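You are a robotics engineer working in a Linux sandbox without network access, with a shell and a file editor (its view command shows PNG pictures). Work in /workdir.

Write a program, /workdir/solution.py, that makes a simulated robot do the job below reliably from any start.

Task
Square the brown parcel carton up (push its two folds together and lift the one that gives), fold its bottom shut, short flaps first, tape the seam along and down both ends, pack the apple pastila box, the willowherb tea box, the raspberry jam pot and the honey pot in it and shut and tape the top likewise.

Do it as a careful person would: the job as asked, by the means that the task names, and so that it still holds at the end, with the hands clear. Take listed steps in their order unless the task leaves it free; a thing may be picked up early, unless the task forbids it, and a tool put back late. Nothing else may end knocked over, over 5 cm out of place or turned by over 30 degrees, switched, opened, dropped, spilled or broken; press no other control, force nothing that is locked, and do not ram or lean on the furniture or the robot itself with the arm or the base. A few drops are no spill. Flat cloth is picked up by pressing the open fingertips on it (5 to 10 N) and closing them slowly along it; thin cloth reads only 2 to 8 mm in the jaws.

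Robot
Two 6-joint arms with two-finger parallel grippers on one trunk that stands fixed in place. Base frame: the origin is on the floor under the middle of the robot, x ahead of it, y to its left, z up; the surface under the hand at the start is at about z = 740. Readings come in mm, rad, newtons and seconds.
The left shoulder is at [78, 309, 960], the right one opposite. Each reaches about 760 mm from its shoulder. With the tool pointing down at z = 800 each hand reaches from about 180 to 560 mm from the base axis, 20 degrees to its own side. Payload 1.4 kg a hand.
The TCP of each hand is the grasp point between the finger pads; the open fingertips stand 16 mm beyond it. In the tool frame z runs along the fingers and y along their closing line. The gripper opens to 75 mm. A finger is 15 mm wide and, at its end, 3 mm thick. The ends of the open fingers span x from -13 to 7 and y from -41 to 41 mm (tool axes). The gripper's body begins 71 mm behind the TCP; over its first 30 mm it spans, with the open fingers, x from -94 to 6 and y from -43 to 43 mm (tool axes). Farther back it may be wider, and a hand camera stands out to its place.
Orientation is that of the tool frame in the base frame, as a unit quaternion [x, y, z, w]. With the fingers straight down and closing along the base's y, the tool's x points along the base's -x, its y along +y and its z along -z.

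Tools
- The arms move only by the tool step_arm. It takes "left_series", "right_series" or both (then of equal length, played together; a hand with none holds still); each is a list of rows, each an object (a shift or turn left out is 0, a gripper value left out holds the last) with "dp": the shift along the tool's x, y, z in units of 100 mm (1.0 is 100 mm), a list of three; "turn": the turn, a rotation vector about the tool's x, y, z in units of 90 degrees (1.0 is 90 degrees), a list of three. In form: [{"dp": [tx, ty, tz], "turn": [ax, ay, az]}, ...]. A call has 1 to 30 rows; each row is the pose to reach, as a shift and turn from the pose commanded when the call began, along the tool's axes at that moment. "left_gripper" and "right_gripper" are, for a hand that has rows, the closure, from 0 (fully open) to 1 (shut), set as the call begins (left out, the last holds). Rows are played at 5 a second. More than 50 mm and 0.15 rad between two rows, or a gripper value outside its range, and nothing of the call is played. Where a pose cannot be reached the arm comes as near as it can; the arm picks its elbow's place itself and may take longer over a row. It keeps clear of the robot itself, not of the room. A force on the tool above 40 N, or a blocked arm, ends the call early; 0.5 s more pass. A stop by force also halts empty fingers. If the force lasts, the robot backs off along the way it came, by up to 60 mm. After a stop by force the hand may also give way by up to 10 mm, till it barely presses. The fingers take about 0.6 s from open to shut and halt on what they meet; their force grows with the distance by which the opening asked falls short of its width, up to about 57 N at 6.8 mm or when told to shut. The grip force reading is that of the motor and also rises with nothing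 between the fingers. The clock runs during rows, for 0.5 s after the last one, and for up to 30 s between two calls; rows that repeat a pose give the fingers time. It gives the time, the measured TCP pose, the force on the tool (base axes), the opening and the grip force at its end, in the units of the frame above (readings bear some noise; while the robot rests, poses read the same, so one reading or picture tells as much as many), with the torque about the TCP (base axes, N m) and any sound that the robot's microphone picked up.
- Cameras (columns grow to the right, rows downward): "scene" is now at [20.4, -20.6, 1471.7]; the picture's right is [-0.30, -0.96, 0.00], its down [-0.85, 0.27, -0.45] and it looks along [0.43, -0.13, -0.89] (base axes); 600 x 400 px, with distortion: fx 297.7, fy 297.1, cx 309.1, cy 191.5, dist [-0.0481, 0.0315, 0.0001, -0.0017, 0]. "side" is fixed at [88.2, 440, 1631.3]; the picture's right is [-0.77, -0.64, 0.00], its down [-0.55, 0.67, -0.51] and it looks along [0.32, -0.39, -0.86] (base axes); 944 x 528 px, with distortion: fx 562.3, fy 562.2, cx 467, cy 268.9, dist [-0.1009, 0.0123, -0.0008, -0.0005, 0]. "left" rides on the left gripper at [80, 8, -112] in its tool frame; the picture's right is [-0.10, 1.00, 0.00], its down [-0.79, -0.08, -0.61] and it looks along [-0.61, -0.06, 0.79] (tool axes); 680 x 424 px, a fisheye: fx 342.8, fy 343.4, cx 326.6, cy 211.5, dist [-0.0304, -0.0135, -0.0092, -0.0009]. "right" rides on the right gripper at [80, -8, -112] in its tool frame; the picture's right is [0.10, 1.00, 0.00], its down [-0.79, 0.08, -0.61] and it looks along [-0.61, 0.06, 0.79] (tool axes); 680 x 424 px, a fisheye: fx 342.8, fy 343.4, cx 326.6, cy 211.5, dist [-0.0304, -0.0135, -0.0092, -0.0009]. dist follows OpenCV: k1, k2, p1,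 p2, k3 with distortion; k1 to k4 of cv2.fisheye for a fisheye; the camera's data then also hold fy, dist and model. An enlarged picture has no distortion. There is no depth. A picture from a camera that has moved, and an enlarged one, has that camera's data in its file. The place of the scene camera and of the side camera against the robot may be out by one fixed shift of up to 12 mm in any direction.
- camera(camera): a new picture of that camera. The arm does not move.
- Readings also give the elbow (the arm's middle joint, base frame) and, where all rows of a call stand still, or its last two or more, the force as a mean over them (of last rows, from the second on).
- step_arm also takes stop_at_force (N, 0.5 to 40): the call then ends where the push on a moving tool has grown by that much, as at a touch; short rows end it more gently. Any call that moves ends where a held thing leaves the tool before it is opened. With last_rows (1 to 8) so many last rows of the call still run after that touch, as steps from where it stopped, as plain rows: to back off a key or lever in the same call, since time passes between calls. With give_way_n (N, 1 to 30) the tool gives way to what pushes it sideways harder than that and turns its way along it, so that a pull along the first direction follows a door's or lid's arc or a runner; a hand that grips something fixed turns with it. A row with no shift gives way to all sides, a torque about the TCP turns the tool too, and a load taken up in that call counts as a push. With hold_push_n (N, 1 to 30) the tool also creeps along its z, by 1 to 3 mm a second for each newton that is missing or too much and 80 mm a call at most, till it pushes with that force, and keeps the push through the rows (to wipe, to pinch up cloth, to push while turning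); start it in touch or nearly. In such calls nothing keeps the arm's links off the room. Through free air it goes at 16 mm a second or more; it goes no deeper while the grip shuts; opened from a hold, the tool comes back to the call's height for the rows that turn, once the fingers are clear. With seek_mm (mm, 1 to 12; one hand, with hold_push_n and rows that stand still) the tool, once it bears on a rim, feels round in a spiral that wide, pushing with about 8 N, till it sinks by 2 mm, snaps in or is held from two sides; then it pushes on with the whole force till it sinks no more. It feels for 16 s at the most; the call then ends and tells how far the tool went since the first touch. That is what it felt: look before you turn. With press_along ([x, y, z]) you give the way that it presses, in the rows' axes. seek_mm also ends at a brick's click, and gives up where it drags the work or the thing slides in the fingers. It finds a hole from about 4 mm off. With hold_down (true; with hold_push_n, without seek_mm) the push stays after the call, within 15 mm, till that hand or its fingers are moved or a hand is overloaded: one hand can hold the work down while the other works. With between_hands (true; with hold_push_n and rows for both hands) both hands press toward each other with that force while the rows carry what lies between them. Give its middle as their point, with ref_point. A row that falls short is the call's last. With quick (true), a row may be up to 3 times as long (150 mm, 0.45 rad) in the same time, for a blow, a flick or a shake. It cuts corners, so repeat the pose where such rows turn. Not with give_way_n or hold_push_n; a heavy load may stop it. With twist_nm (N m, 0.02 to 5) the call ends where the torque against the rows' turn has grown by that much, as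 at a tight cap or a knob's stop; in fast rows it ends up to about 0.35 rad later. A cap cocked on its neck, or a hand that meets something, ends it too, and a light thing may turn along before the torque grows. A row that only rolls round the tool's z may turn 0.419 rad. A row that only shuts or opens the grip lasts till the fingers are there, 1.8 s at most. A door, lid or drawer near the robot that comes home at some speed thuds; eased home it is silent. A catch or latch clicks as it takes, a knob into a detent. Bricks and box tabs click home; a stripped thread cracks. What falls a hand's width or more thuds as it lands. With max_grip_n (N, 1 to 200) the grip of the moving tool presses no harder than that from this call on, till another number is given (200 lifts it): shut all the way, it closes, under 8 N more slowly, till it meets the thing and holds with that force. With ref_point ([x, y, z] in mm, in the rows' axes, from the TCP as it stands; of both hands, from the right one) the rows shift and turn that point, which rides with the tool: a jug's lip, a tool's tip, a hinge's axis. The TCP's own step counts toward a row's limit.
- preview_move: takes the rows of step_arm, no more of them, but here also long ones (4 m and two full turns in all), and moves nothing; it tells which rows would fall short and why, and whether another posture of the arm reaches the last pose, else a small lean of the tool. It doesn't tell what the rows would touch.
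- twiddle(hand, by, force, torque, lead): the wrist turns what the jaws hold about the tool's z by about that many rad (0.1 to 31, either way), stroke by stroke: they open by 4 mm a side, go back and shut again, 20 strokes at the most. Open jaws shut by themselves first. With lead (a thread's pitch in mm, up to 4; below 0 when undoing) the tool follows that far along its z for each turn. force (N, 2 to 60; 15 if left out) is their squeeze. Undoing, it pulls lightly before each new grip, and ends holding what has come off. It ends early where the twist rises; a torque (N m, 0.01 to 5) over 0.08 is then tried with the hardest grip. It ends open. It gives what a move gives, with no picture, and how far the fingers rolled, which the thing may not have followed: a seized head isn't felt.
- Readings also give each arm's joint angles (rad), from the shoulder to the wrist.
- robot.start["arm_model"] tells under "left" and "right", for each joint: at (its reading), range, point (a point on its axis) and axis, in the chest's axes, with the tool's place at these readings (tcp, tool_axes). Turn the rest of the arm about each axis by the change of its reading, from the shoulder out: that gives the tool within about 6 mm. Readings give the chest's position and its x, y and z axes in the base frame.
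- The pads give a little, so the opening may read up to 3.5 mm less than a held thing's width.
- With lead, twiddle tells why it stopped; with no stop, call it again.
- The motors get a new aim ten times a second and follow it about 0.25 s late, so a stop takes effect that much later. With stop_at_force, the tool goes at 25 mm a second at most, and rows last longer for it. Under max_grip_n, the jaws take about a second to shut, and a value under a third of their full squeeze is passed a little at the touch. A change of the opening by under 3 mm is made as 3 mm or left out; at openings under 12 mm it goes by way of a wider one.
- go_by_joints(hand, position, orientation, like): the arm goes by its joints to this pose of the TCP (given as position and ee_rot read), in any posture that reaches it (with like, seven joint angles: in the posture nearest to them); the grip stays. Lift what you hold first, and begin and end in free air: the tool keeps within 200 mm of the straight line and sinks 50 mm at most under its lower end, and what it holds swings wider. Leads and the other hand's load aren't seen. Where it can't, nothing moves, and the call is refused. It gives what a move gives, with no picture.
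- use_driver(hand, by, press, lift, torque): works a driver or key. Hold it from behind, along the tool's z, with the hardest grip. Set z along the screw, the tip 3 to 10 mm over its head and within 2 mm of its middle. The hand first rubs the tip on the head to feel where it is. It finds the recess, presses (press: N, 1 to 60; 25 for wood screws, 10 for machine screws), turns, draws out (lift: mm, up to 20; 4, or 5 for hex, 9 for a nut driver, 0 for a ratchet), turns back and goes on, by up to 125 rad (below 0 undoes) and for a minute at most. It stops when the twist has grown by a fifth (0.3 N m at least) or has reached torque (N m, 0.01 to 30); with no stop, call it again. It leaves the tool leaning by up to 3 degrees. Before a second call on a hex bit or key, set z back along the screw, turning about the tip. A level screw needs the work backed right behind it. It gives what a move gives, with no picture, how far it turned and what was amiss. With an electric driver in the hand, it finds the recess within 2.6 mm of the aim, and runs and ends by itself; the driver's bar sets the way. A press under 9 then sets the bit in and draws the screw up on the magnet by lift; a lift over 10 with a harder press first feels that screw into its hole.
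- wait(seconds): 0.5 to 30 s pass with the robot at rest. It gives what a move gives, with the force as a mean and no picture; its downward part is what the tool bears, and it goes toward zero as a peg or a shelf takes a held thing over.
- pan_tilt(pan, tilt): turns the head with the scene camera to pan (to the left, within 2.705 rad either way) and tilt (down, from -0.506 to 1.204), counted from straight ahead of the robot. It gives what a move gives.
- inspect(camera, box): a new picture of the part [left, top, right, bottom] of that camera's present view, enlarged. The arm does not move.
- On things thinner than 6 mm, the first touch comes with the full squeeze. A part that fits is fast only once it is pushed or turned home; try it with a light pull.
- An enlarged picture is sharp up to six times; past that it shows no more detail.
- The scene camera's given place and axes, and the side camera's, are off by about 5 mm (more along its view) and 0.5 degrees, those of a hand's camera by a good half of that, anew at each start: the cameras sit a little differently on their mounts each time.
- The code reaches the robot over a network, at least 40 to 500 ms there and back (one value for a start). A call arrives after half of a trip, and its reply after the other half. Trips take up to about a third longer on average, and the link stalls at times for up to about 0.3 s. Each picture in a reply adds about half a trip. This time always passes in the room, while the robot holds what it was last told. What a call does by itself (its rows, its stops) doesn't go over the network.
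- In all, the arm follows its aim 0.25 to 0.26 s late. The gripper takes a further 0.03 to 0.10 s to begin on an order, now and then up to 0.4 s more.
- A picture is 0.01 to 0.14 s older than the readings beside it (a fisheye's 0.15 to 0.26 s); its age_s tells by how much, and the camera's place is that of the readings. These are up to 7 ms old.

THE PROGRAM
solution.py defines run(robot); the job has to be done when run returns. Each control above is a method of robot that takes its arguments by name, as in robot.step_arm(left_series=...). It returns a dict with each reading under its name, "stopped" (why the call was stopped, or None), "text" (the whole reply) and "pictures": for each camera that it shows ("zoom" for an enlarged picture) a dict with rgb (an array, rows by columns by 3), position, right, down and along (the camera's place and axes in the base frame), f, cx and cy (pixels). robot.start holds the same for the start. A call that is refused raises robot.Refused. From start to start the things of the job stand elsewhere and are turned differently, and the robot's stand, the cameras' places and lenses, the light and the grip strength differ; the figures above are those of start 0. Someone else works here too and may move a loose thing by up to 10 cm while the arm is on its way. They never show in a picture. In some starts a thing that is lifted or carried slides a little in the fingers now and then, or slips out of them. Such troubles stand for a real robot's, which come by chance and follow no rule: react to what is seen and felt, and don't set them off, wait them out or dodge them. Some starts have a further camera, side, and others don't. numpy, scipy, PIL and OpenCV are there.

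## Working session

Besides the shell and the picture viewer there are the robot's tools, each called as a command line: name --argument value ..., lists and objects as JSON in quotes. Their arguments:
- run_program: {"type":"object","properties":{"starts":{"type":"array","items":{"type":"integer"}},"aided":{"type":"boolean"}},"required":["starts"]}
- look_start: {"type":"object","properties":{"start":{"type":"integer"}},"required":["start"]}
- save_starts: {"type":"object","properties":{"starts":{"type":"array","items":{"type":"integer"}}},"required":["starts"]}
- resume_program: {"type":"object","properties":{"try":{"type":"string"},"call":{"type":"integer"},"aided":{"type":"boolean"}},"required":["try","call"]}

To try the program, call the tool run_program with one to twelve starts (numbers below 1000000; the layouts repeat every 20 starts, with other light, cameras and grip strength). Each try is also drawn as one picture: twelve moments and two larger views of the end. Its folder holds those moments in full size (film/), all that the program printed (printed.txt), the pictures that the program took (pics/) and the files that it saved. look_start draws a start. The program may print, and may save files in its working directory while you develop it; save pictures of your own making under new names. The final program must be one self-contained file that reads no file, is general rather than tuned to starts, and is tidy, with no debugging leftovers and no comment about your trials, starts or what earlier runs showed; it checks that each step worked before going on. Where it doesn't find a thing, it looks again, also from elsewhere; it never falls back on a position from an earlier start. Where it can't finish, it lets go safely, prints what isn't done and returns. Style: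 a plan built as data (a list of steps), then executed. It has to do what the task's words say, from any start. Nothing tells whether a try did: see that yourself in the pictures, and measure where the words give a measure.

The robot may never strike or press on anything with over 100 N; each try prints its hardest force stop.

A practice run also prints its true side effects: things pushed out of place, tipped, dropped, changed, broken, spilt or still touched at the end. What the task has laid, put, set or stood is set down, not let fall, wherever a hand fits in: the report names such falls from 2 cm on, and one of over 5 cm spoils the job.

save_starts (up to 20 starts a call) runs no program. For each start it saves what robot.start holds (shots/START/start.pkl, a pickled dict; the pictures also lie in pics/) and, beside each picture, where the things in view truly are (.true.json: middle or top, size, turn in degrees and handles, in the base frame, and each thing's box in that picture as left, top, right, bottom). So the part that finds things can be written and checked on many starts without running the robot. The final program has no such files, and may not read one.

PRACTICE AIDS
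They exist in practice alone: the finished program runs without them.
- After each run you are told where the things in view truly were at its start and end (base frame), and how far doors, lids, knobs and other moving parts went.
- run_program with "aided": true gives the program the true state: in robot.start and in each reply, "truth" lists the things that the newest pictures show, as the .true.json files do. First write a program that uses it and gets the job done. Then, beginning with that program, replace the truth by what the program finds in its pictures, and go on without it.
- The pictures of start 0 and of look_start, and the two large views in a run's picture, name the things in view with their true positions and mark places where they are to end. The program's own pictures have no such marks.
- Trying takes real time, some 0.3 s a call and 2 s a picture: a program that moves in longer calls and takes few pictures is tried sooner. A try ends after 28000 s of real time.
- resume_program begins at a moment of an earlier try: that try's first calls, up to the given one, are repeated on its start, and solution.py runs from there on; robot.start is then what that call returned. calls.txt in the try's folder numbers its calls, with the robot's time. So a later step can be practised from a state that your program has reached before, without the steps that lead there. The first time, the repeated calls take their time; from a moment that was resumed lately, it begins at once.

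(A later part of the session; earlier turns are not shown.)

```bash
cd /workdir && sed -n 470,890p src/d_job.py
```

```text
def lay_gun_over(job):
    """Tip a gun that stands on an edge onto its side plate."""
    def finger(aside, height):
        point = job.gun.frame.at(TAPE_ROLL + Z * aside) + Z * height
        return leaned_in("right", point, along_gun(job.gun), FINGERTIP)

    job.arms.swing(right=finger(60, 100), jaws={"right": 0})
    job.arms.reach(right=finger(50, 20), step=20)
    job.arms.move(right=[finger(-50, 55), finger(-50, 110)], step=10)
    job.park("right")


def draw_gun_in(job):
    """Drag it with two fingertips on its roll to where the hand has room at its handle."""
    def fingers(point, height, force=0.0):
        top = vec(*point[:2], TABLE + GUN_THICKNESS + height)
        return leaned_in("right", top, heading(10, 90), FINGERTIP, most=50).pushing(-Z * force)

    begin, end = job.gun.frame.at(TAPE_ROLL), CLEAR_PLACE.at(min(60 * job.gun.place.R[0, 0], 0))
    check(room_at_window(fingers(begin, 15)) > 0, "the tape gun lies out of reach")
    job.arms.swing(right=fingers(begin, 50), jaws={"right": 30})
    job.arms.move(right=[fingers(begin, 0), fingers(begin, 0, 3), fingers(begin, 0, 8)], step=8)
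    job.arms.move(right=fingers(end, 0, 8), step=10, within=70)
    job.arms.move(right=fingers(end, 50), step=20)
    job.gun = job.gun.varied((*(end - begin)[:2], 0))
    job.park("right")


def lay_gun(job, to=GUN_PLACE):
    """Have the gun lie on its side plate at a place, from however it lies."""
    job.park(*HANDS)
    for _ in range(7):
        place = job.see_gun(job.gun.other_states if job.troubled else ())
        if place.near(to, 20, 8) and not job.gun.roll:
            return place
        if job.gun.roll % 180:
            lay_gun_over(job)
        elif min(room_at_window(about_handle(job.gun, height)) for height in (0, 85)) < 0.1:
            draw_gun_in(job)
        else:
            shift_gun(job, TURNING_PLACE if job.gun.roll else to)
    raise Trouble("the tape gun does not come to its place")


def return_gun(job):
    lay_gun(job, job.gun_home)


def gun_at(job, roller, R, push=0 * Z):
    """The right hand's goal that puts the gun's roller on a point, with R as the gun's axes."""
    goal = Goal(roller + R @ (job.gun_grasp.p - ROLLER), R @ job.gun_grasp.R)
    return goal.pushing(Z * GUN_WEIGHT, roller + R @ (GUN_MASS_CENTRE - ROLLER)).pushing(push, roller)


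def gun_lying(job, place, height):
    return gun_at(job, place.at(*ROLLER) + Z * height, place.R)


def gun_taping(job, y, z, tilt=0.0, push=(0.0, 0.0)):
    """The gun upright in the plane of the seam, its handle tilted toward the left end."""
    c, s = cos_sin(tilt)
    nose, R = vec(0, -s, -c), job.carton.place.R
    return gun_at(job, job.carton.at(0, y, z), R @ np.c_[nose, np.cross(-X, nose), -X], R @ vec(0, *push))


def make_room_for_gun(job, force):
    """Slide the carton to where the right arm clears the trunk with the gun at the left end."""
    def clearance(place):
        hand = Goal(place.at(5, 302, 78), heading(place.yaw, 0, -92))
        return links("right", job.arms.skew["right"].motor_angles(hand))[-1][0] - WRIST_LEAST_X

    lack = np.clip(40 - clearance(FOLDING_PLACE), 0, 60)
    shift_carton(job, FOLDING_PLACE.moved(0.4 * lack, 0, -0.1 * lack), force, lambda place: clearance(place) > 14)


def see_gun_in_hand(job, spread=vec(3, 1, 2, 10), slips=((0, 0), (0, -14), (0, -28), (14, 0), (0, -42))):
    """Learn from the hub of its roll how far the gun has slid along its handle and swung down."""
    seats = [small_motion(vec(slide, 0, 0, 0, swing, 0)) @ job.gun_grasp.inverse for slide, swing in slips]
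    seen = job.eyes.find_held("right", GUN_HUB, "crimson", seats, spread)
    seat = seen or seats[0]
    job.gun_grasp, job.eyes.in_hand["right"] = seat.inverse, placed(GUN_HULL, seat.p, seat.R)
    return seen


def take_gun(job):
    """Grip the neck of its handle so that the hand is level when the gun is upright."""
    arms = job.arms

    def neck(place, height=0.0):
        return Goal(place.at(*HANDLE_NECK) + Z * height, heading(place.yaw + 180, 90))

    place = job.approach(lay_gun(job), job.see_gun, lambda at: {"right": neck(at, 100)}, jaws={"right": 62})
    arms.reach(right=neck(place, 30), step=20)
    arms.move(right=neck(place), step=15, within=15)
    arms.move(jaws={"right": 0}, hold=3, max_grip_n=200)
    check(job.holds("right", HANDLE_WIDTH), "the hand missed the tape gun's handle")
    job.gun_grasp = NECK_GRASP
    see_gun_in_hand(job, vec(6, 3, 5, 0.5), [(0, 0), (12, 0)])
    arms.move(right=gun_lying(job, place, 120), step=20)
    arms.swing(right=gun_taping(job, -260, 20), hold=2)
    check(see_gun_in_hand(job) and job.gun_grasp.rows_to(NECK_GRASP, 26) < 1, "the tape gun has slid in the fingers")


def put_gun(job):
    """Lay it down with the hand upright; if it has swung in the fingers, the table sets it level."""
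    arms, job.gun_grasp = job.arms, NECK_GRASP
    if arms.goal["right"].R[2, 2] > -0.7:
        arms.swing(right=gun_taping(job, -260, 60))
    arms.swing(right=gun_lying(job, GUN_PLACE, 130))
    arms.move(right=gun_lying(job, GUN_PLACE, 20), step=14, within=80)
    lying = gun_lying(job, GUN_PLACE, 0)
    arms.move(right=[lying, lying.slack], step=8, within=80)
    arms.move(jaws={"right": 62}, hold=2)
    job.gun, job.gun_grasp, job.eyes.in_hand["right"] = Gun(GUN_PLACE), None, None
    arms.move(right=lying.slack.shifted(Z * 110))


def roller_at(job, goal):
    """Where the roller is for this pose of the hand, along the carton's y and z."""
    return (job.carton.place.R.T @ ((goal @ job.gun_grasp.inverse).at(ROLLER) - job.carton.at()))[1:]


def roll(job, *goals):
    """Lead the roller through these goals, and give by how much it ends off the last."""
    job.arms.move(right=list(goals), step=8)
    off = roller_at(job, job.arms.pose("right")) - roller_at(job, goals[-1])
    check(np.abs(off).max() < 18 and job.holds("right", HANDLE_WIDTH), "the tape gun's roller is off its way")
    return off


def press_roller(job, y, z, tilt, push):
    """Press the roller on the carton, and give by how much that surface is off."""
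    way, off = unit(vec(*push)), 0.0
    while abs(off) < 24:
        beyond = roll(job, gun_taping(job, *(vec(y, z) + off * way), tilt, push)) @ way
        off += beyond
        if abs(beyond) < 4 or off * beyond <= 0:
            return off * way.sum()
    raise Trouble("the roller does not bear on the carton")


def tape_seam(job):
    """While the left hand holds the flaps shut, roll the tape up the right end and along the seam."""
    arms, gun = job.arms, partial(gun_taping, job)

    def holder(y, z, force=0.0):
        x = FLAP * np.diff(np.sin(np.radians(job.carton.flaps[2:])))[0] / 2 * (z > 25)
        return tip_at(job.carton.at(x, y, z), from_end(job.carton.place, 1, 48)).pushing(-Z * force)

    arms.swing(left=holder(70, 85), jaws={"left": 75})
    check(job.carton.place.near(job.see_carton(False), 15, 4), "the carton has left its place")
    arms.reach(left=holder(55, 65))
    arms.move(left=holder(55, 30, 1), step=10)
    arms.move(jaws={"left": 50}, hold=2)
    arms.move(left=[holder(55, 15, 7), holder(55, 0, 19)], step=8)
    check(-16 < arms.pose("left").tip[2] - job.carton.at()[2] < 8 + job.attempt, "the long flaps are not held shut")
    job.see_carton(False, flaps=FOLDS[-1])
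    arms.reach(right=gun(-135, -TAB), step=20)
    arms.heard = ""
    dy = press_roller(job, -116, -TAB, 0, (4.8, 0))
    roll(job, gun(dy - 116, -10, 0, (4.8, 0)))
    roll(job, gun(dy - 118, -8), gun(dy - 118, 16), gun(dy - 94, 18))
    dz = press_roller(job, dy - 93, 12, 0, (0, -4.5))
    roll(job, gun(dy - 45, dz + 12, 0, (0, -5)))
    check("rip" in arms.heard, "the tape does not unroll")
    arms.move(left=[holder(55, 10), holder(70, 70), holder(230, 70)], step=20)
    job.park("left")
    roll(job, gun(dy + 81, dz + 12, 0, (0, -5)))
    roll(job, gun(dy + 81, dz + 20))


def tape_left_end(job):
    """Tilt the gun over the edge, roll it down the wall and draw it away, which cuts the tape."""
    arms, gun = job.arms, partial(gun_taping, job)

    def holder(z, yaw=-73, pitch=49, y=40):
        return tip_at(job.carton.at(-15, y, z), heading(yaw, pitch, -66))

    tilt = 92
    over_the_gun = [tip_at(vec(500, 180, 1100), heading(-15, 30, -55)), holder(170, -56, 30, 15),
                    holder(70, -64, 42, 20)]
    arms.move(right=[gun(100, 25, 45), gun(112, 22, tilt), gun(128, 15, tilt)], step=12)
    arms.reach(right=gun(126, -10, tilt), step=10)
    arms.swing(left=over_the_gun[0], jaws={"left": 0})
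    arms.move(left=over_the_gun[1:])
    arms.move(left=[holder(15), holder(1).pushing(vec(0, 1.5, -11))], step=15, within=20)
    dy = press_roller(job, 116, -10, tilt, (-4.3, 0))
    roll(job, gun(dy + 116, -TAB - 3, tilt, (-4.3, 0)))
    job.tape_laid = True
    arms.move(right=gun(dy + 124, -TAB - 3, tilt), step=8)
    arms.move(left=[holder(15), *over_the_gun[::-1]], step=25)
    job.park("left")
    arms.move(right=[gun(150, -35, 60), gun(180, 0, 30), gun(180, 50)], step=15)
    arms.move(right=gun(-150, 70))


def check_tape(job):
    """See that tape lies all along the seam and down both ends."""
    job.park(*HANDS)
    place, carton, job.tape_laid = job.see_carton(), job.carton, False
    check(shows_tape(job.eyes.close_up(carton.at(), 140), carton, [(y, 0) for y in range(-90, 91, 10)]),
          "tape is missing along the seam")
    job.arms.swing(**by_end_walls(place, carton.at()[2] - TABLE + 15, 65, x=-35), hold=2)
    for hand, y in zip(HANDS, (104, -104)):
        check(shows_tape(job.eyes.from_hand(hand), carton, [(y, z) for z in (-12, -24, -36)]),
              f"tape is missing down the {hand} end")


# ---------------------------------------------------------------- packing

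def about_good(good, place, height=0.0, held=False):
    """The left hand about a good outside the carton, as upright as the arm's reach allows. A hand
    that leans comes in aslant; once held, the good leans with it, about its foot."""
    upright = heading(-20 if good.round else wrap(place.yaw, 180) - 90, 90)
    pivot, slant = (good.grip_height, 0) if held else (8, 0.6 * height)
    goal = leaned_in("left", place.at(z=BOARD + good.grip_height - pivot + height), upright, pivot * Z)
    return goal.shifted(-slant * goal.R[:, 2] * (X + Y))


def pick_good(job, good):
    """Grip it gently from above."""
    arms, grip = job.arms, partial(about_good, good)
    job.park(*HANDS)
    place = job.approach(job.see_good(good), partial(job.see_good, good, "left"), lambda at: {"left": grip(at, 105)},
                         jaws={"left": 75 if good.size[2] > 50 else 66}, hold=3)
    arms.reach(left=grip(place, 58), step=20)
    seen = job.eyes.find(job.goods[good.name], view=job.eyes.from_hand("left"))
    check(seen is None or seen.place.near(place, 14, 360), f"the {good.name} has left its place")
    arms.move(left=grip(place), step=12, within=14)
    arms.follow({}, jaws={"left": 0}, hold=5, max_grip_n=good.squeeze)
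    check(job.holds("left", good.size[0]), f"the hand missed the {good.name}")
    job.good_in_hand = job.goods[good.name]
    settled, lifted = (grip(place, height, True).pushing(Z * good.weight) for height in (12, 105))
    arms.follow({"left": [settled]}, step=5, hold=5)      # ends early if the jaws close further
    arms.move(left=lifted, step=15)
    check(job.holds("left", good.size[0]), f"the {good.name} has slipped out of the hand")


def pack_good(job, good):
    """Lower it into its corner of the carton, leaning so that the hand clears the flaps."""
    arms = job.arms

    def holding(foot, yaw, lean):
        return leaned_in("left", foot, leaning(lean) @ heading(yaw, 90), good.grip_height * Z)

    def slot(height, inward=0.0, load=1):
        foot = place.at(*vec(*good.slot) * (1 - inward), 2 * CARD + height)
        return holding(foot, place.yaw + good.hand_yaw, place.R[:2, :2] @ good.lean).pushing(Z * good.weight * load)

    def lower(*spots, within):
        arms.move(left=[slot(*spot) for spot in spots], step=12, within=within)
        check(job.holds("left", good.size[0]), f"the {good.name} has slipped out of the hand")

    place = job.see_carton(False)
    check(place.near(PACKING_PLACE, 35, 12), "the carton has left its place")
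    arms.swing(left=holding(vec(370, 60, TABLE + 205), -45, (-16, 13)))
    arms.swing(left=slot(195, 0.4))
    arms.reach(left=slot(185, 0.4))
    lower((150, 0.35), (120, 0.25), within=25)
    lower((90, 0.1), (50,), within=25)
    lower((15,), (3, 0, 0), within=28)
    arms.move(jaws={"left": good.size[0] + 10}, hold=3)
    job.good_in_hand = None
    job.packed.add(job.goods.pop(good.name).name)
    arms.move(left=[slot(*spot, 0) for spot in ((40, 0), (80, 0.2), (120, 0.4), (185, 0.4))], step=20)


def put_good_back(job):
    good, job.good_in_hand = job.good_in_hand, None
    job.arms.swing(left=about_good(good, good.place, 105, True))
    job.arms.move(left=about_good(good, good.place, 0, True), step=12)
    job.arms.move(jaws={"left": good.size[0] + 20}, hold=3)
    job.arms.move(left=about_good(good, good.place, 105), step=20)


# ---------------------------------------------------------------- when a step goes wrong

def back_off(job, hand):
    """Draw a hand back along its fingers, raise it and swing it outward."""
    arms, pose = job.arms, job.arms.pose(hand)
    keep = hand == "left" and job.good_in_hand and job.holds(hand, job.good_in_hand.size[0])
    if pose.rows_to(PARKED[hand], 40) > 2:
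        arms.swing(**{hand: pose}, jaws={} if keep else {hand: min(arms.opening(hand) + 16, 75)}, hold=2)
        rise = np.clip(job.carton.place.at(z=200)[2] - pose.tip[2], 0, 200) * (pose.R[2, 2] < -0.9)
        clear = leaned_in(hand, pose.p - pose.R[:, 2] * (0 if rise else 55) + Z * (rise + 10), pose.R)
        arms.follow({hand: [clear if room(hand, clear) > 0 else pose]}, step=20)
        q = joints(hand, arms.pose(hand))
        while pose_of(hand, q).tip[2] < TABLE + 310 and q[1] > -0.5:
            q[1] -= 0.05
        arms.swing(**{hand: pose_of(hand, q)})
        arms.swing(**{hand: pose_of(hand, np.r_[joints(hand, PARKED[hand])[0], q[1:]])})
    if keep:
        put_good_back(job)
    job.park(hand)


def lift_gun_off(job):
    arms, pose = job.arms, job.arms.pose("right")
    y, z = roller_at(job, pose)
    if abs(y) < 200:
        held = pose.pushing(Z * GUN_WEIGHT, (pose @ job.gun_grasp.inverse).p)
        out = job.carton.place.R @ Y * np.sign(y) * 25 * (z < 5)
        arms.swing(right=held.shifted(out))
        arms.move(right=[held.shifted(out + Z * (80 - z)), gun_taping(job, y, 90), gun_taping(job, -200, 90)], step=20)


def let_go(job):
    """Set down what the hands hold and bring them clear of everything."""
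    with suppress(Trouble):
        if not job.gun_grasp:
            job.arms.follow({"right": [job.arms.goal["right"].slack]})
        back_off(job, "left")
    with suppress(Trouble):
        if job.gun_grasp and job.holds("right", HANDLE_WIDTH):
            lift_gun_off(job)
            put_gun(job)
        job.gun_grasp = job.eyes.in_hand["right"] = None
        back_off(job, "right")


def take_stock(job):
    check(not job.gun_grasp, "the tape gun is still in the hand")
    job.park(*HANDS)
    job.carton = job.see(job.carton, or_else=job.carton.other_states)


# ---------------------------------------------------------------- the plan

class Step:
    """An action with its arguments. It is left out if its stage begins with a carton for which
    the condition does not hold."""

    def __init__(self, action, *arguments, when=lambda job: True):
        self.action, self.arguments, self.when = action, arguments, when


def lies(job):
    return not job.carton.end_up


def unsquared(job):
    return lies(job) and not job.carton.square


def untaped(job):
    return not job.tape_laid


def stands_up(flap):
    return lambda job: job.carton.flaps[flap] < 30


def shutting(force):
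    return [Step(shift_carton, FOLDING_PLACE, force),
            Step(spread_long_flaps, when=lambda job: job.attempt and stands_up(1)(job)),
            Step(fold_left_flap, when=stands_up(0)),
            Step(fold_right_flap, when=stands_up(2)),
            Step(hold_short_flaps, when=stands_up(2)),
            Step(fold_long_flap, 1, when=stands_up(2)),
            Step(fold_long_flap, -1, when=stands_up(3)),
            Step(make_room_for_gun, force, when=untaped),
            Step(take_gun, when=untaped),
            Step(tape_seam, when=untaped),
            Step(tape_left_end, when=untaped),
            Step(put_gun, when=untaped),
            Step(check_tape)]


def packing(good):
    def outside(job):
        return good.name not in job.packed

    return [Step(shift_carton, PACKING_PLACE, 10, when=lambda job: not job.carton.place.near(PACKING_PLACE, 28, 10)),
            Step(pick_good, good, when=outside),
            Step(pack_good, good, when=outside)]


PLAN = [
    ("look round", [Step(look_around)]),
    ("lay the tape gun ready", [Step(lay_gun)]),
    ("square the carton up", [
        Step(slide_flat_carton, when=lambda job: lies(job) and job.carton.corner < 15),
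        Step(open_carton, when=unsquared),
        Step(set_corners, when=unsquared),
        Step(stand_carton, "bottom", FOLDING_PLACE, when=lies)]),
    ("shut and tape the bottom", [Step(stand_carton, "bottom", FOLDING_PLACE, when=lies), *shutting(4)]),
    ("turn the carton upright", [
        Step(tip_carton, when=lambda job: job.carton.end_up == "bottom"),
        Step(stand_carton, "top", PACKING_PLACE, when=lambda job: job.carton.end_up != "top")]),
    *[("pack the " + good.name, packing(good)) for good in (PASTILA, TEA, JAM, HONEY)],
    ("shut and tape the top", shutting(12)),
    ("put the tape gun back", [Step(return_gun)]),
]
ATTEMPTS = 8


def carry_out(job, name, steps):
    """Do the steps of a stage; where one goes wrong, let go, look, and begin the stage anew."""
    for job.attempt in range(ATTEMPTS):
        try:
            if job.attempt:
                take_stock(job)
            for step in [step for step in steps if step.when(job)]:
                step.action(job, *step.arguments)
            return True
        except (Trouble, job.arms.robot.Refused) as trouble:
            print(f"{name}: {trouble}")
            job.troubled = True
            let_go(job)
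    return False


def run(robot):
    job = Job(robot)
    for done, (name, steps) in enumerate(PLAN):
        if not carry_out(job, name, steps):
            tidied = job.gun_home is None or carry_out(job, *PLAN[-1])
            print("Not done: " + "; ".join(name for name, _ in PLAN[done:-1 if tidied else None]))
            return
    print("The carton is packed, shut and taped.")
```

```bash
cd /workdir && cat src/b_things.py
```

```text
# ---------------------------------------------------------------- shapes
# A shape is an array of boxes; a box is four rows: its middle and its three edges.

def block(middle, size):
    return np.array([[middle, *np.diag(size)]], float)


def drum(middle, radius, height, sides=20):
    plank = block(0 * Z, (2 * radius, 2 * radius * np.tan(np.pi / sides), height))
    return np.vstack([placed(plank, middle, turn(Z, a)) for a in np.arange(0, 180, 360 / sides)])


def bar(begin, end, thickness):
    across = unit(np.cross(end - begin, vec(0.01, 0.02, 1))) * thickness
    along = unit(end - begin)
    return np.array([[(begin + end) / 2, end - begin + along * thickness, across, np.cross(along, across)]])


def placed(shape, p, R):
    shape = shape @ R.T
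    shape[:, 0] += p
    return shape


def first_hit(eye, rays, shape):
    """How far along each ray the shape is met, in lengths of that ray; infinite for a miss."""
    into_box = np.linalg.inv(shape[:, 1:]).transpose(0, 2, 1)
    start = (into_box @ (eye - shape[:, 0])[..., None]).astype(np.float32)
    slowness = 1 / (into_box @ rays.T + 1e-12).astype(np.float32)
    middle, half = -start * slowness, np.abs(slowness) / 2
    enter, leave = (middle - half).max(1), (middle + half).min(1)
    return np.where((enter < leave) & (enter > 0), enter, np.inf).min(0)


def arm_shape(hand, pose, opening):
    """A generous hull of an arm, for what it hides in a picture."""
    _, elbow, cuff, wrist = links(hand, joints(hand, pose))
    parts = [((-44, 0, -130), (86, 86, 120)), ((-44, 0, -78), (112, 125, 40)), ((48, 0, -119), (106, 44, 34))]
    for side in (-1, 1):
        parts += [((x, side * (opening / 2 + y), z), size) for x, y, z, size in (
            (-4, 2, 8, (30, 14, 26)), (-18, 6, -14, (58, 24, 22)), (-44, 14, -45, (110, 42, 42)))]
    tool = placed(np.vstack([block(*part) for part in parts]), pose.p, pose.R)
    return np.vstack([bar(SHOULDER[hand], elbow, 90), bar(elbow + 35 * Z, cuff, 95), bar(cuff, wrist, 80), tool])


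# ---------------------------------------------------------------- the things

LENGTH, WIDTH, FLAP, CARD = 200.0, 140.0, 70.5, 3.5
SHORT_HINGE, LONG_HINGE = 47.0, 50.5                  # from the middle of the walls
MIDDLE_HEIGHT = {"": 73.0, "bottom": 121.0, "top": 54.0}      # of the walls, with that end up
BOARD, TAB = 8.0, 52.0                                # the goods' board; the tape down each end
# How the upper left, right, far and near flap rest as they are folded one by one; 90 is shut.
FOLDS = ((0, 0, 0, 0), (56, 0, 0, 0), (56, 54, 0, 0), (84, 87, 42, 0), (85, 86, 42, 42), (90, 90, 90, 90))


@dataclass
class Carton:
    """Lying, the place is the middle of the wall on the table; standing, that of the footprint."""
    place: Place
    end_up: str = ""                                  # "" while it lies, "bottom" or "top"
    corner: float = 2.0                               # the angle at its folds, 90 when square
    flaps: tuple = FOLDS[0]
    taped: bool = False                               # its bottom, the far end if it lies again
    name, colour, turns, least_fit = "carton", "brown", range(-36, 37, 9), 0.62

    def at(self, x=0.0, y=0.0, z=0.0):
        """A point of the standing carton, z counted from its shut upper face."""
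        return self.place.at(x, y, MIDDLE_HEIGHT[self.end_up] + LONG_HINGE + CARD + z)

    @property
    def spread(self):
        """How unsure its place, its corner and its flaps are."""
        return vec(30, 30, 10, 8 if self.corner > 5 and not self.taped else 0.1,
                   *[8 if 12 < flap < 80 else 1.5 if self.end_up and flap < 80 else 0.2 for flap in self.flaps])

    @property
    def square(self):
        return self.corner > 82

    @property
    def other_states(self):
        """What else it may look like after a step has gone wrong."""
        if self.end_up:
            states = [replace(self, corner=90, flaps=flaps) for flaps in FOLDS]
            return states + [replace(state, end_up="") for state in states[:1 if self.taped else 3]]
        standing = replace(self, end_up="top" if self.taped else "bottom", corner=90)
        if self.taped:
            return [standing, replace(standing, end_up="bottom", flaps=FOLDS[-1], taped=False)]
        return [standing] + [replace(self, corner=corner) for corner in (2, 15, 30, 45, 60, 75, 90)]

    def varied(self, by):
        return replace(self, place=self.place.moved(*by[:3]), corner=self.corner + by[3],
                       flaps=tuple(self.flaps + by[4:]))

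    @property
    def shape(self):
        c, s = cos_sin(self.corner)
        along, across = LENGTH * Y, WIDTH * vec(0, -c, s)
        walls = ((along / 2, across, SHORT_HINGE), (-along / 2, -across, SHORT_HINGE),
                 (across / 2, -along, LONG_HINGE), (-across / 2, along, LONG_HINGE))
        boxes = []
        for (middle, edge, hinge), flap in zip(walls, self.flaps):
            out = unit(vec(0, edge[2], -edge[1]))
            boxes.append([middle + out * CARD / 2, edge + 2 * unit(edge), 2 * hinge * X, out * CARD])
            for end, angle in ((-X, flap), (X, 90 * self.taped)):
                c, s = cos_sin(angle)
                reach, face = (end * c - out * s) * FLAP, (out * c + end * s) * CARD
                boxes.append([middle + end * hinge + (reach + face) / 2, edge - 4 * unit(edge), reach, face])
        if self.end_up:
            return placed(np.array(boxes), self.place.at(z=MIDDLE_HEIGHT[self.end_up]), self.place.R @ turn(Y, 90))
        return placed(np.array(boxes), self.place.at(*(across / 2 + CARD * Z)), self.place.R)


@dataclass
class Solid:
    """A rigid thing on the table."""
    place: Place
    spread, least_fit = vec(30, 30, 10), 0.45

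    def varied(self, by):
        return replace(self, place=self.place.moved(*by))

    @property
    def frame(self):
        return Goal(self.place.at(), self.place.R)

    @property
    def shape(self):
        return placed(self.own_shape, self.frame.p, self.frame.R)


@dataclass
class Gun(Solid):
    """The tape gun's own frame has x toward its nose and z up while it lies on its side plate."""
    roll: float = 0.0                                 # about x: 90 on its belly, -90 on its back
    pitch: float = 0.0
    name, colour, turns, least_fit = "tape gun", "orange", range(-60, 61, 10), 0.48
    own_shape = np.vstack([drum(vec(35.5, 7.5, 29), 55, 48), block((-83.5, -17.3, 29), (140, 22, 30)),
                           placed(block(0 * Z, (120, 3, 48)), vec(108, -9, 29), turn(Z, -60)),
                           placed(block(0 * Z, (20, 16, 44)), vec(143, -45, 27), turn(Z, -70))])

    @property
    def frame(self):
        R = self.place.R @ turn(Y, self.pitch) @ turn(X, self.roll)
        heights = self.own_shape @ R[2]
        lowest = (heights[:, 0] - np.abs(heights[:, 1:]).sum(1) / 2).min()
        return Goal(self.place.at(z=5 * abs(R[2, 2]) - lowest), R)

    @property
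    def other_states(self):
        """How it may lie after a fall."""
        rests = ((0, 0), (90, -7), (-90, -21), (-90, 49), (180, 0))
        return [Gun(self.place.moved(0, 0, yaw), *rest) for rest in rests for yaw in (0, -120, 120)]


GUN_WEIGHT, GUN_THICKNESS, HANDLE_WIDTH = 4.2, 54.0, 22.0
GUN_HULL = np.vstack([block((68, 0, 29), (190, 145, 74)), block((-90, -17, 29), (140, 40, 46))])
GUN_HUB = drum(vec(35.5, 7.5, 53), 37.4, 1, 36)
GUN_MASS_CENTRE, TAPE_ROLL, ROLLER = vec(10, -10, 29), vec(35.5, 7.5, 29), vec(141.5, -50.5, 29)
HANDLE_MIDDLE, HANDLE_NECK = vec(-80, -17.3, 24), vec(-46, -17.3, 24)


@dataclass
class Good(Solid):
    name: str
    colour: str
    size: tuple                                       # between the jaws, along them, height
    grip_height: float
    squeeze: float
    weight: float
    slot: tuple                                       # x and y of its foot in the carton
    hand_yaw: float                                   # of the hand in the carton
    lean: tuple                                       # of the hand toward x and y there

    @property
    def round(self):
        return self.size[0] == self.size[1]

    @property
    def turns(self):
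        return [0] if self.round else range(-90, 90, 10)

    @property
    def own_shape(self):
        """All of a box; of a pot, the lid that bears its colour."""
        if self.round:
            return drum(Z * (BOARD + self.size[2] - 6), self.size[0] / 2, 12)
        return block(Z * (BOARD + self.size[2] / 2), self.size)


GOODS_AREA = Place(480, 100)                          # where the search for the goods begins
PASTILA = Good(GOODS_AREA, "apple pastila box", "pink", (45, 110, 35), 36, 12, 1.0, (-38, 39), -90, (13, -12))
TEA = Good(GOODS_AREA, "willowherb tea box", "green", (45, 75, 70), 54, 12, 0.6, (36, 50), -90, (-12, -8))
JAM = Good(GOODS_AREA, "raspberry jam pot", "red", (52, 52, 74), 65, 25, 1.9, (-35, -64), 0, (0, 12))
HONEY = Good(GOODS_AREA, "honey pot", "yellow", (52, 52, 74), 65, 25, 1.9, (35, -64), -180, (0, 12))
```

```bash
cd /workdir && cat src/a_arms.py; cat src/z_dev.py
```

```text
"""Make up a parcel carton with two arms, pack four goods in it and tape it shut.

Lengths are in mm, angles in degrees and forces in newtons, all in the base frame, unless a
name says otherwise. The job is the list PLAN at the end of the file; run() executes it.
"""
import re
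from contextlib import suppress
from dataclasses import dataclass, field, replace
from functools import partial

import cv2
import numpy as np
from scipy import ndimage, signal
from scipy.spatial.transform import Rotation

TABLE = 740.0
X, Y, Z = np.eye(3)
HANDS = ("left", "right")


class Trouble(Exception):
    """A step did not come out as it should."""


def check(condition, complaint):
    if not condition:
        raise Trouble(complaint)


# ---------------------------------------------------------------- geometry


def vec(*values):
    return np.array(values, float)


def unit(v):
    return v / np.linalg.norm(v)


def cos_sin(angle):
    return np.cos(np.radians(angle)), np.sin(np.radians(angle))


def wrap(angle, period=360):
    return (angle + period / 2) % period - period / 2


def turn(axis, angle):
    return cv2.Rodrigues(unit(axis) * np.radians(angle))[0]


def rotvec(R):
    return Rotation.from_matrix(R).as_rotvec()


def heading(yaw, pitch, roll=0):
    """Tool axes for fingers that head along yaw, are pitched down and rolled about themselves."""
    return turn(Z, yaw) @ turn(Y, pitch + 90) @ turn(Z, roll)


@dataclass
class Place:
    """An upright frame on the table: x away from the robot, y to its left when yaw is 0."""
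    x: float
    y: float
    yaw: float = 0.0

    @property
    def R(self):
        return turn(Z, self.yaw)

    def at(self, x=0.0, y=0.0, z=0.0):
        return vec(self.x, self.y, TABLE) + self.R @ vec(x, y, z)

    def local(self, point):
        return self.R.T @ (point - self.at())

    def moved(self, x, y, yaw=0.0):
        return Place(self.x + x, self.y + y, self.yaw + yaw)

    def near(self, other, distance, angle):
        return (np.hypot(self.x - other.x, self.y - other.y) < distance
                and abs(wrap(self.yaw - other.yaw)) < angle)


# ---------------------------------------------------------------- arms

SHOULDER = {"left": vec(60, 300, 960), "right": vec(60, -300, 960)}
UPPER_ARM, FOREARM, FOREARM_BEND = 264.0, np.hypot(245, 60), np.arctan2(60, 245)
WRIST_TO_TCP = vec(44, 0, 166.3)
JOINT_LOW = vec(-2.57, -1.52, 0.05, -1.52, 0.05, -2.04)
JOINT_HIGH = vec(2.57, 2.04, 3.04, 1.52, 3.09, 2.04)
STIFFNESS = vec(80, 80, 80, 10, 10, 10)               # N m per rad
FRICTION = vec(0.3, 0.85, 0.85, 0.09, 0.07, 0.05)     # N m
FINGERTIP = vec(0, 0, 16)


@dataclass
class Goal:
    """A pose of the TCP, with the force and torque (N, N m) that the tool is to exert there."""
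    p: np.ndarray
    R: np.ndarray
    wrench: np.ndarray = field(default_factory=lambda: np.zeros(6))

    def at(self, spot):
        return self.p + self.R @ spot

    @property
    def tip(self):
        return self.at(FINGERTIP)

    @property
    def slack(self):
        return Goal(self.p, self.R)

    @property
    def inverse(self):
        return Goal(-self.R.T @ self.p, self.R.T)

    def __matmul__(self, other):
        return Goal(self.at(other.p), self.R @ other.R)

    def pushing(self, force, at=None):
        lever = ((self.tip if at is None else at) - self.p) / 1000
        return Goal(self.p, self.R, self.wrench + np.r_[force, np.cross(lever, force)])

    def shifted(self, shift):
        return Goal(self.p + shift, self.R, self.wrench)

    def toward(self, other, share):
        R = self.R @ Rotation.from_rotvec(rotvec(self.R.T @ other.R) * share).as_matrix()
        return Goal(self.p + (other.p - self.p) * share, R,
                    self.wrench + (other.wrench - self.wrench) * share)

    def rows_to(self, other, step):
        """How many rows the way to the other pose takes, as a real number."""
        return max(np.linalg.norm(other.p - self.p) / step,
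                   np.linalg.norm(rotvec(self.R.T @ other.R)) / 0.14)


def tip_at(point, R, spot=FINGERTIP):
    """The goal that puts a spot of the tool on a point."""
    return Goal(point - R @ spot, R)


def small_motion(values, about=0 * Z):
    """A shift (three values) and a turn (three more) about a point, as a pose."""
    R = cv2.Rodrigues(np.radians(values[3:]))[0]
    return Goal(about + values[:3] - R @ about, R)


def solve_joints(hand, goal):
    """Joint angles (rad) for a pose, and the room (rad) that is left to the arm's limits."""
    wrist = goal.p - goal.R @ WRIST_TO_TCP - SHOULDER[hand]
    azimuth = np.arctan2(wrist[1], wrist[0])
    out = vec(np.cos(azimuth), np.sin(azimuth), 0)
    fingers = goal.R[:, 2]
    pitch = np.arctan2(-fingers[2], fingers @ out)
    yaw = np.arccos(np.clip(fingers[1] * out[0] - fingers[0] * out[1], -1, 1))
    unrolled = -np.cos(pitch) * Z - np.sin(pitch) * out
    roll = np.arctan2(-unrolled @ goal.R[:, 1], unrolled @ goal.R[:, 0])
    ahead, up = wrist @ out - 20 - 74 * np.cos(pitch), wrist[2] + 74 * np.sin(pitch)
    slack = 510 - np.hypot(ahead, up)
    span = np.clip(510 - slack, 60, 510)
    rise = np.arctan2(up, ahead) + np.arccos(
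        (UPPER_ARM ** 2 + span ** 2 - FOREARM ** 2) / (2 * UPPER_ARM * span))
    droop = FOREARM_BEND - np.arctan2(up - UPPER_ARM * np.sin(rise), ahead - UPPER_ARM * np.cos(rise))
    q = vec(azimuth, np.pi / 2 - rise, droop + rise, pitch - droop, yaw, roll)
    return q, min((q - JOINT_LOW).min(), (JOINT_HIGH - q).min(), slack / 100)


def joints(hand, goal):
    return solve_joints(hand, goal)[0]


def room(hand, goal):
    return solve_joints(hand, goal)[1]


def links(hand, q):
    """Where the shoulder, the elbow, the cuff and the wrist of an arm are."""
    out = vec(np.cos(q[0]), np.sin(q[0]), 0)
    slopes = vec(np.pi / 2, q[1], q[1] + q[2] - FOREARM_BEND, q[1:4].sum())[:, None]
    lengths = vec(20, UPPER_ARM, FOREARM, 74)[:, None]
    return SHOULDER[hand] + np.cumsum(lengths * (np.sin(slopes) * out + np.cos(slopes) * Z), 0)


def pose_of(hand, q):
    azimuth, pitch, yaw, roll = np.degrees([q[0], q[1:4].sum() - np.pi / 2, q[4], q[5]])
    R = heading(azimuth, pitch) @ turn(X, yaw - 90) @ turn(Z, roll)
    return Goal(links(hand, q)[-1] + R @ WRIST_TO_TCP, R)


def jacobian(hand, q):
    """The shift (m) and turn (rad) of the TCP for each rad of each joint."""
    tool, points, across = pose_of(hand, q), links(hand, q), vec(-np.sin(q[0]), np.cos(q[0]), 0)
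    axes = np.array([Z, across, across, across, tool.R @ vec(np.cos(q[5]), -np.sin(q[5]), 0), tool.R @ Z])
    levers = tool.p - np.vstack([SHOULDER[hand], points, points[-1]])
    return np.hstack([np.cross(axes, levers / 1000), axes]).T


class Skew:
    """How an arm truly stands. It droops and the zeros of its joints are off; beyond that the
    joints give the tool one more shift and turn, as far as about ten degrees of theirs allow.
    The values are the six zeros, then how far off a hand is that points down ahead of its base."""

    def __init__(self, hand, values=np.zeros(12)):
        self.hand, self.zeros = hand, values[:6]
        ahead = Goal(SHOULDER[hand] + vec(300, 0, -100), heading(0, 90))
        back = ahead.p - pose_of(hand, self.drooping(joints(hand, ahead))).p
        self.base = small_motion(values[6:], ahead.p) @ Goal(back, np.eye(3))

    def drooping(self, q):
        pitch = q[1:4].sum() - np.pi / 2
        droop = vec(0, 0.45 * np.sin(q[1]), 0, 0.85 * np.cos(pitch), 0.43 * np.sin(pitch) * np.cos(q[4]), 0)
        return q + np.radians(self.zeros + droop)

    def true_angles(self, motor_angles):
        q = self.drooping(motor_angles)
        tool = pose_of(self.hand, q)
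        motion = np.r_[((self.base @ tool).p - tool.p) / 1000, rotvec(self.base.R)]
        more = np.linalg.lstsq(jacobian(self.hand, q), motion, rcond=None)[0]
        return q + more / max(np.abs(more).max() / np.radians(9.5), 1)

    def true(self, read):
        return pose_of(self.hand, self.true_angles(joints(self.hand, read)))

    def motor_angles(self, true):
        wanted = joints(self.hand, true)
        q = 2 * wanted - self.drooping(wanted)
        for share in (1, 0.8, 0.8, 0.8):
            q = q + share * (wanted - self.true_angles(q))
        return q


class Arms:
    """Moves the soft arms. Each command leads its goal by what the joints give under the
    wanted push and under their own friction, and by a trim that takes out what is left."""

    def __init__(self, robot):
        self.robot, self.reading = robot, robot.start
        self.skew = {hand: Skew(hand) for hand in HANDS}
        self.goal = {hand: self.read_pose(hand) for hand in HANDS}
        self.command = dict(self.goal)
        self.drag = {hand: np.zeros(6) for hand in HANDS}
        self.trim = {hand: np.zeros(6) for hand in HANDS}
        self.adrift = {}                              # the way out for each hand that has fallen short
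        self.heard = ""

    def pose(self, hand):
        return self.skew[hand].true(self.read_pose(hand))

    def read_pose(self, hand):
        return Goal(vec(*self.reading[hand + "_position"]),
                    Rotation.from_quat(self.reading[hand + "_ee_rot"]).as_matrix())

    def opening(self, hand):
        return self.reading[hand + "_opening"]

    def wait(self, seconds):
        self.reading = self.robot.wait(seconds=seconds)

    def miss(self, hand):
        return np.linalg.norm(self.goal[hand].tip - self.pose(hand).tip)

    def move(self, left=None, right=None, within=32, **options):
        """Go straight through the goals of each hand, both in step, and end that near the last."""
        ways = {hand: way if isinstance(way, list) else [way]
                for hand, way in zip(HANDS, (left, right)) if way is not None}
        self.follow(dict(ways), **options)
        self.check_arrival({hand: way[-1] for hand, way in ways.items()}, within)

    def check_arrival(self, ends, within):
        check(not self.reading["stopped"], f"a move was stopped ({self.reading['stopped']})")
        for hand, end in ends.items():
            if np.linalg.norm(end.tip - self.pose(hand).tip) > within:
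                self.adrift.setdefault(hand, 0 * X)
                raise Trouble(f"the {hand} hand is held up")

    def follow(self, ways, step=40, jaws=None, hold=0, **options):
        """Play the rows for these ways. False if that ended early."""
        for hand in jaws or {}:
            ways.setdefault(hand, [self.goal[hand]])
        for hand in ways.keys() & self.adrift.keys():
            self.anchor(hand)
        rows = []
        for leg in range(max(map(len, ways.values()))):
            begin = dict(self.goal)
            end = {hand: way[min(leg, len(way) - 1)] for hand, way in ways.items()}
            count = int(max(begin[hand].rows_to(end[hand], step) for hand in ways)) + 1
            for k in range(1, count + 1):
                last = rows[-1] if rows else self.command
                row = {hand: self.lead(hand, begin[hand].toward(end[hand], k / count)) for hand in ways}
                parts = int(max(last[hand].rows_to(row[hand], min(step + 15, 49)) for hand in ways)) + 1
                rows += [{hand: last[hand].toward(row[hand], j / parts) for hand in ways}
                         for j in range(1, parts + 1)]
        rows += rows[-1:] * hold
        for hand, opening in (jaws or {}).items():
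            options[hand + "_gripper"] = 1 - opening / 75
        return all(self.play(rows[first:first + 30], options) for first in range(0, len(rows), 30))

    def lead(self, hand, goal):
        """Take this goal as the hand's next one and give the command for it."""
        q = joints(hand, goal)
        self.drag[hand] = np.clip(self.drag[hand] + (q - joints(hand, self.goal[hand])) / 0.004, -1, 1)
        self.goal[hand] = goal
        torque = FRICTION * self.drag[hand]
        if goal.wrench.any():
            torque = torque + jacobian(hand, q).T @ goal.wrench
        q = self.skew[hand].motor_angles(goal) + torque / STIFFNESS + self.trim[hand]
        return pose_of(hand, np.clip(q, JOINT_LOW, JOINT_HIGH))

    def play(self, rows, options):
        series = {}
        for hand in rows[0]:
            begin = self.command[hand]
            series[hand + "_series"] = [
                {"dp": (begin.R.T @ (row[hand].p - begin.p) / 100).tolist(),
                 "turn": (rotvec(begin.R.T @ row[hand].R) / (np.pi / 2)).tolist()} for row in rows]
        self.reading = self.robot.step_arm(**series, **options)
        self.heard += self.reading.get("heard") or ""
        stopped = self.reading["stopped"]
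        short = re.search(r"(\w+) hand out of reach\D*(\d+)(?:.*?short by ([\d.]+))?", self.reading["text"])
        if not stopped and not short:
            self.command.update(rows[-1])
            return True
        for hand in HANDS if stopped else rows[0]:
            self.goal[hand], self.drag[hand], self.trim[hand] = self.pose(hand), np.zeros(6), np.zeros(6)
            if stopped:
                self.command[hand] = self.read_pose(hand)
            else:
                before, last = (row[hand] for row in [self.command, *rows][:int(short[2]) + 1][-2:])
                missing = float(short[3] or 0) * (hand == short[1])
                self.command[hand] = last.toward(before, min(missing / (np.linalg.norm(last.p - before.p) + 0.1), 1))
                self.adrift[hand] = 18 * X * (hand == short[1] and "robot's body" in self.reading["text"])
        return False

    def anchor(self, hand):
        """After a row that fell short the command is known only roughly: set it outright."""
        for shift in (self.adrift[hand], 10 * Z, 10 * X):
            pose = self.read_pose(hand).shifted(shift)
            with suppress(self.robot.Refused):
                self.reading = self.robot.go_by_joints(
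                    hand=hand, position=pose.p.tolist(), orientation=self.reading[hand + "_ee_rot"],
                    like=self.reading[hand + "_joint angles"])
                self.command[hand], self.goal[hand] = pose, self.skew[hand].true(pose)
                del self.adrift[hand]
                return

    def swing(self, left=None, right=None, **options):
        """Go through free air by the joints."""
        ends = {hand: goal for hand, goal in zip(HANDS, (left, right)) if goal is not None}
        for _ in range(2):
            spans = {hand: (joints(hand, self.goal[hand]), joints(hand, end)) for hand, end in ends.items()}
            count = int(max(np.abs(b - a).max() for a, b in spans.values()) / 0.35) + 1
            ways = {}
            for hand, (a, b) in spans.items():
                self.trim[hand] = np.zeros(6)
                ways[hand] = [replace(pose_of(hand, a + (b - a) * share),
                                      wrench=self.goal[hand].toward(ends[hand], share).wrench)
                              for share in np.arange(1, count + 1) / count]
            if self.follow(ways, **options) or self.reading["stopped"]:
                break
        self.check_arrival(ends, 40)

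    def reach(self, left=None, right=None, **options):
        """Move, then take out what the hands have fallen short by."""
        self.move(left, right, within=45, **options)
        for allowed in (2.5, 5):
            off = {hand: self.goal[hand] for hand, way in zip(HANDS, (left, right))
                   if way is not None and self.miss(hand) > allowed}
            for hand, goal in off.items():
                lag = joints(hand, goal) - joints(hand, self.pose(hand))
                self.trim[hand] = np.clip(self.trim[hand] + 0.8 * lag, -0.06, 0.06)
            if off:
                self.move(**off, within=20)


# ================================================================ DEV HARNESS
import pickle, glob, json, os, traceback, time
np.set_printoptions(precision=1, suppress=True, linewidth=200)
def I(v): return '(' + ','.join(f'{round(float(np.nan_to_num(x, nan=-999)))}' for x in v) + ')'
def log(*a, **k):
    with open('log.txt', 'a') as f: f.write(' '.join(map(str, a)) + '\n')
print = log
def tstate(T, n):
    N = {k.replace('brown parcel carton', 'c'): t for k, t in T.items() if t['n'] == n}; o = ''
    if 'c' in N: c = N['c']; o += f"c{I(c['centre'])} y{c['yaw'] + 90:.0f} t{c['tilt']:.0f}"
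    for k, t in sorted(N.items()):
        if 'now' in t and abs(t['now']) > 2.5 and abs(t['now'] - 90) > 0.7 and 'back wall' not in k and not ('right wall' in k and 'c left wall' in N): o += ' ' + ''.join(w[0] for w in k.split()[1:3]) + f"{t['now']:.0f}"
    return o
class Proxy:
    def __init__(s, robot):
        s.robot, s.start, s.Refused, s.n, s.T, s.calls, s.job = robot, robot.start, robot.Refused, 0, {}, [], None
        s.take(robot.start)
    def take(s, r):
        for t in r.get('truth', []): s.T[t['name']] = dict(t, n=s.n)
    def __getattr__(s, name):
        def call(**kw):
            r = getattr(s.robot, name)(**kw); s.n += 1; s.take(r)
            s.calls.append(dict({k: v for k, v in r.items() if k not in ('pictures', 'text')}, n=s.n, call=name, text=r.get('text', '') * ('out of reach' in r.get('text', ''))))
            for cam, p in r.get('pictures', {}).items():
                cv2.imwrite(f'v{s.n:03d}_{cam}.png', p['rgb'][..., ::-1]); s.calls[-1]['pic'] = {k: v for k, v in p.items() if k != 'rgb'}
            if name == 'step_arm':
                o = f'[{s.n}] ' + [f.name + ':' + str(f.lineno) for f in traceback.extract_stack() if f.name not in ('call', 'play', '<genexpr>', 'move', 'swing', 'reach', 'follow', 'roll', 'lower')][-1]
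                for h in HANDS:
                    if h + '_series' in kw:
                        m = s.job.arms.skew[h].true(Goal(vec(*r[h + '_position']), Rotation.from_quat(r[h + '_ee_rot']).as_matrix()))
                        o += f" {h[0].upper()}{I(m.tip)} e{I(m.tip - s.job.arms.goal[h].tip)} F{I(r[h + '_ft_force'])} o{r[h + '_opening']:.0f}"
                extra = [l[:130] for l in r['text'].split('\n') if 'out of reach' in l or l.startswith(('heard', 'stopped'))]
                log(o, '|', tstate(s.T, s.n), *extra)
            return r
        return call
_lead = Arms.lead
def lead(self, hand, goal):
    q, m = solve_joints(hand, goal)
    if m < 0 and getattr(lead, 'n', None) != self.robot.n: lead.n = self.robot.n; log(f'   !! reach {hand} {I(goal.p)} q{I(np.degrees(q))} {m:.2f}')
    return _lead(self, hand, goal)
Arms.lead = lead
_find = Eyes.find
def find(self, thing, *a, **k):
    P = self.robot
    if getattr(P.robot, 'dry', False) is True: return P.robot.find(thing)
    FITS.clear(); f = _find(self, thing, *a, **k); q = ' '.join(f'{r[1][0]:.1f}/{r[2][0]:.2f}' for r in FITS[:4])
    t = next((t for n, t in P.T.items() if n.endswith(thing.name)), None); o = ''
    if f and t:
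        C = vec(*t['centre'])
        if thing.name == 'carton' and (f.end_up or f.taped): C = (C + P.T['brown parcel carton back wall']['centre']) / 2
        o = ' err' + I([f.place.x - C[0], f.place.y - C[1], wrap(f.place.yaw - t['yaw'], 90) * (len(f.turns) > 1)])
        if thing.name == 'carton': o += f' k{f.corner:.0f} f{I(f.flaps)}'
    log(f'[{P.n}] . see', thing.name, I((f.place.x, f.place.y, f.place.yaw)) + o if f else 'NONE', q); return f
Eyes.find = find; _fit = fit; FITS = []
def fit(*a, **k): FITS.append(_fit(*a, **k)); return FITS[-1]
_held = Eyes.find_held
def held(self, *a):
    if getattr(self.robot.robot, 'dry', False) is True: return a[3][0]
    FITS.clear(); f = _held(self, *a); m = f and f @ NECK_GRASP
    log(f'[{self.robot.n}] . held', m and I(m.p) + I(np.degrees(rotvec(m.R))), ' '.join(f'{r[1][0]:.2f}/{r[2][0]:.2f}' for r in FITS)); return f
Eyes.find_held = held
class Saver(pickle.Pickler):
    def persistent_id(s, o):
        if isinstance(o, Proxy): return 'robot'
        if isinstance(o, type) and globals().get(o.__name__) is o and o.__module__ == __name__: return o.__name__
class Halt(BaseException): pass
_run, _Job = run, Job
def run(robot):
    P = Proxy(robot); first = 0; G = globals()
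    if RESUME:
        class Loader(pickle.Unpickler):
            def persistent_load(s, k): return P if k == 'robot' else globals()[k]
        first = RESUME[1]; job, P.n, P.T = Loader(open(glob.glob(f'/workdir/runs/{RESUME[0]}*/ck{first}.pkl')[0], 'rb')).load()
        fresh = _Job(P)
        for a, b in ((job, fresh), (job.arms, fresh.arms), (job.eyes, fresh.eyes)):
            for k, v in vars(b).items(): vars(a).setdefault(k, v)
    else: job = _Job(P)
    P.job = job; i = 0; plan = []
    def logged(i, action):
        def act(job, *a):
            if not os.path.exists(f'ck{i}.pkl'): Saver(open(f'ck{i}.pkl', 'wb')).dump((job, P.n, P.T))
            log(f'=== {i} @{P.n} {action.__name__} t={job.arms.reading["clock"]:.0f} cpu={time.process_time():.0f}' + ' retry' * (job.attempt > 0))
            if i >= STOP: raise Halt
            action(job, *a)
        return act
    for name, steps in PLAN:
        plan.append((name, [Step(logged(i + k, st.action), *st.arguments, when=lambda job, st=st, n=i + k: (n >= first or job.attempt > 0) and st.when(job)) for k, st in enumerate(steps)])); i += len(steps)
    try:
        for name, steps in plan:
            if not carry_out(job, 'TROUBLE ' + name, steps): log('GAVE UP'); break
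        else: log(f'=== {i} @{P.n} ALL DONE t={job.arms.reading["clock"]:.0f}')
    except Halt: pass
    except Exception: log('CRASH', traceback.format_exc()[-900:])
    try: job.eyes.close_up(job.carton.place.at(z=90), 200); robot.pan_tilt(pan=2.6, tilt=-0.5)
    except Exception: pass
    pickle.dump(P.calls, open('calls.pkl', 'wb'))
ATTEMPTS = 6
```

```bash
cd /workdir && cat tb.sh sum.sh mk.sh; ls runs/117_start2070; grep -n "TROUBLE\|: " runs/117_start2070/printed.txt | head -30
```

```text
#!/bin/bash
# tb.sh RUN_startN before after [which trouble]
cd /workdir; n=$(grep -n TROUBLE runs/$1/log.txt | sed -n ${4:-1}p | cut -d: -f1); sed -n "$((n-$2)),$((n+$3))p" runs/$1/log.txt | sed "${SED:-s/| c(.*t90//}" | cut -c1-${W:-140}
#!/bin/bash
# sum.sh RUN [n]: outcome of each start, with n lines before each trouble
cd /workdir; for d in $(ls -d runs/$1* | sort -V); do echo "## $d $(grep -E 'ALL DONE|GAVE UP|CRASH' $d/log.txt)"; grep -E -B${2:-0} "TROUBLE" $d/log.txt | grep -v '^--' | cut -c1-200; done
#!/bin/bash
# mk.sh eyes(truth|see) stop [run step] ; extra patch file in $EXTRA
cd /workdir; cat src/a_arms.py src/b_things.py src/c_$1.py src/d_job.py src/z_dev.py $EXTRA > solution.py
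if [ -n "$3" ]; then echo "RESUME=('$3',$4)" >> solution.py; grep -h -m1 "=== $4 " runs/$3*/log.txt; ls -d runs/$3*; else echo "RESUME=None" >> solution.py; fi
echo "STOP=${2:-99}" >> solution.py; python3 -m py_compile solution.py
calls.pkl
calls.txt
ck0.pkl
ck1.pkl
ck10.pkl
ck11.pkl
ck12.pkl
ck13.pkl
ck14.pkl
ck15.pkl
ck2.pkl
ck3.pkl
ck4.pkl
ck5.pkl
ck7.pkl
ck9.pkl
film
film.png
log.txt
pics
printed.txt
solution.py
v003_scene.png
v004_zoom.png
v007_left.png
v009_left.png
v011_left.png
v013_left.png
v015_left.png
v017_left.png
v019_left.png
v021_left.png
v024_right.png
v026_right.png
v028_right.png
v030_right.png
v032_right.png
v034_right.png
v036_right.png
v038_right.png
v040_zoom.png
v041_zoom.png
v042_zoom.png
v043_zoom.png
v045_zoom.png
v056_zoom.png
v058_zoom.png
v062_zoom.png
v064_zoom.png
v076_zoom.png
v085_zoom.png
v087_zoom.png
v089_zoom.png
v090_zoom.png
v092_zoom.png
v094_left.png
v097_right.png
v100_zoom.png
v101_zoom.png
v103_left.png
v106_right.png
v109_zoom.png
v110_zoom.png
v112_left.png
v115_zoom.png
v125_zoom.png
v128_zoom.png
v136_zoom.png
v145_zoom.png
v149_zoom.png
v163_zoom.png
v175_zoom.png
v177_zoom.png
v186_zoom.png
v188_zoom.png
v198_zoom.png
v199_zoom.png
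v208_zoom.png
v209_zoom.png
v210_zoom.png
v212_right.png
v222_zoom.png
v223_zoom.png
v232_zoom.png
v233_zoom.png
v242_zoom.png
v243_zoom.png
v252_zoom.png
```

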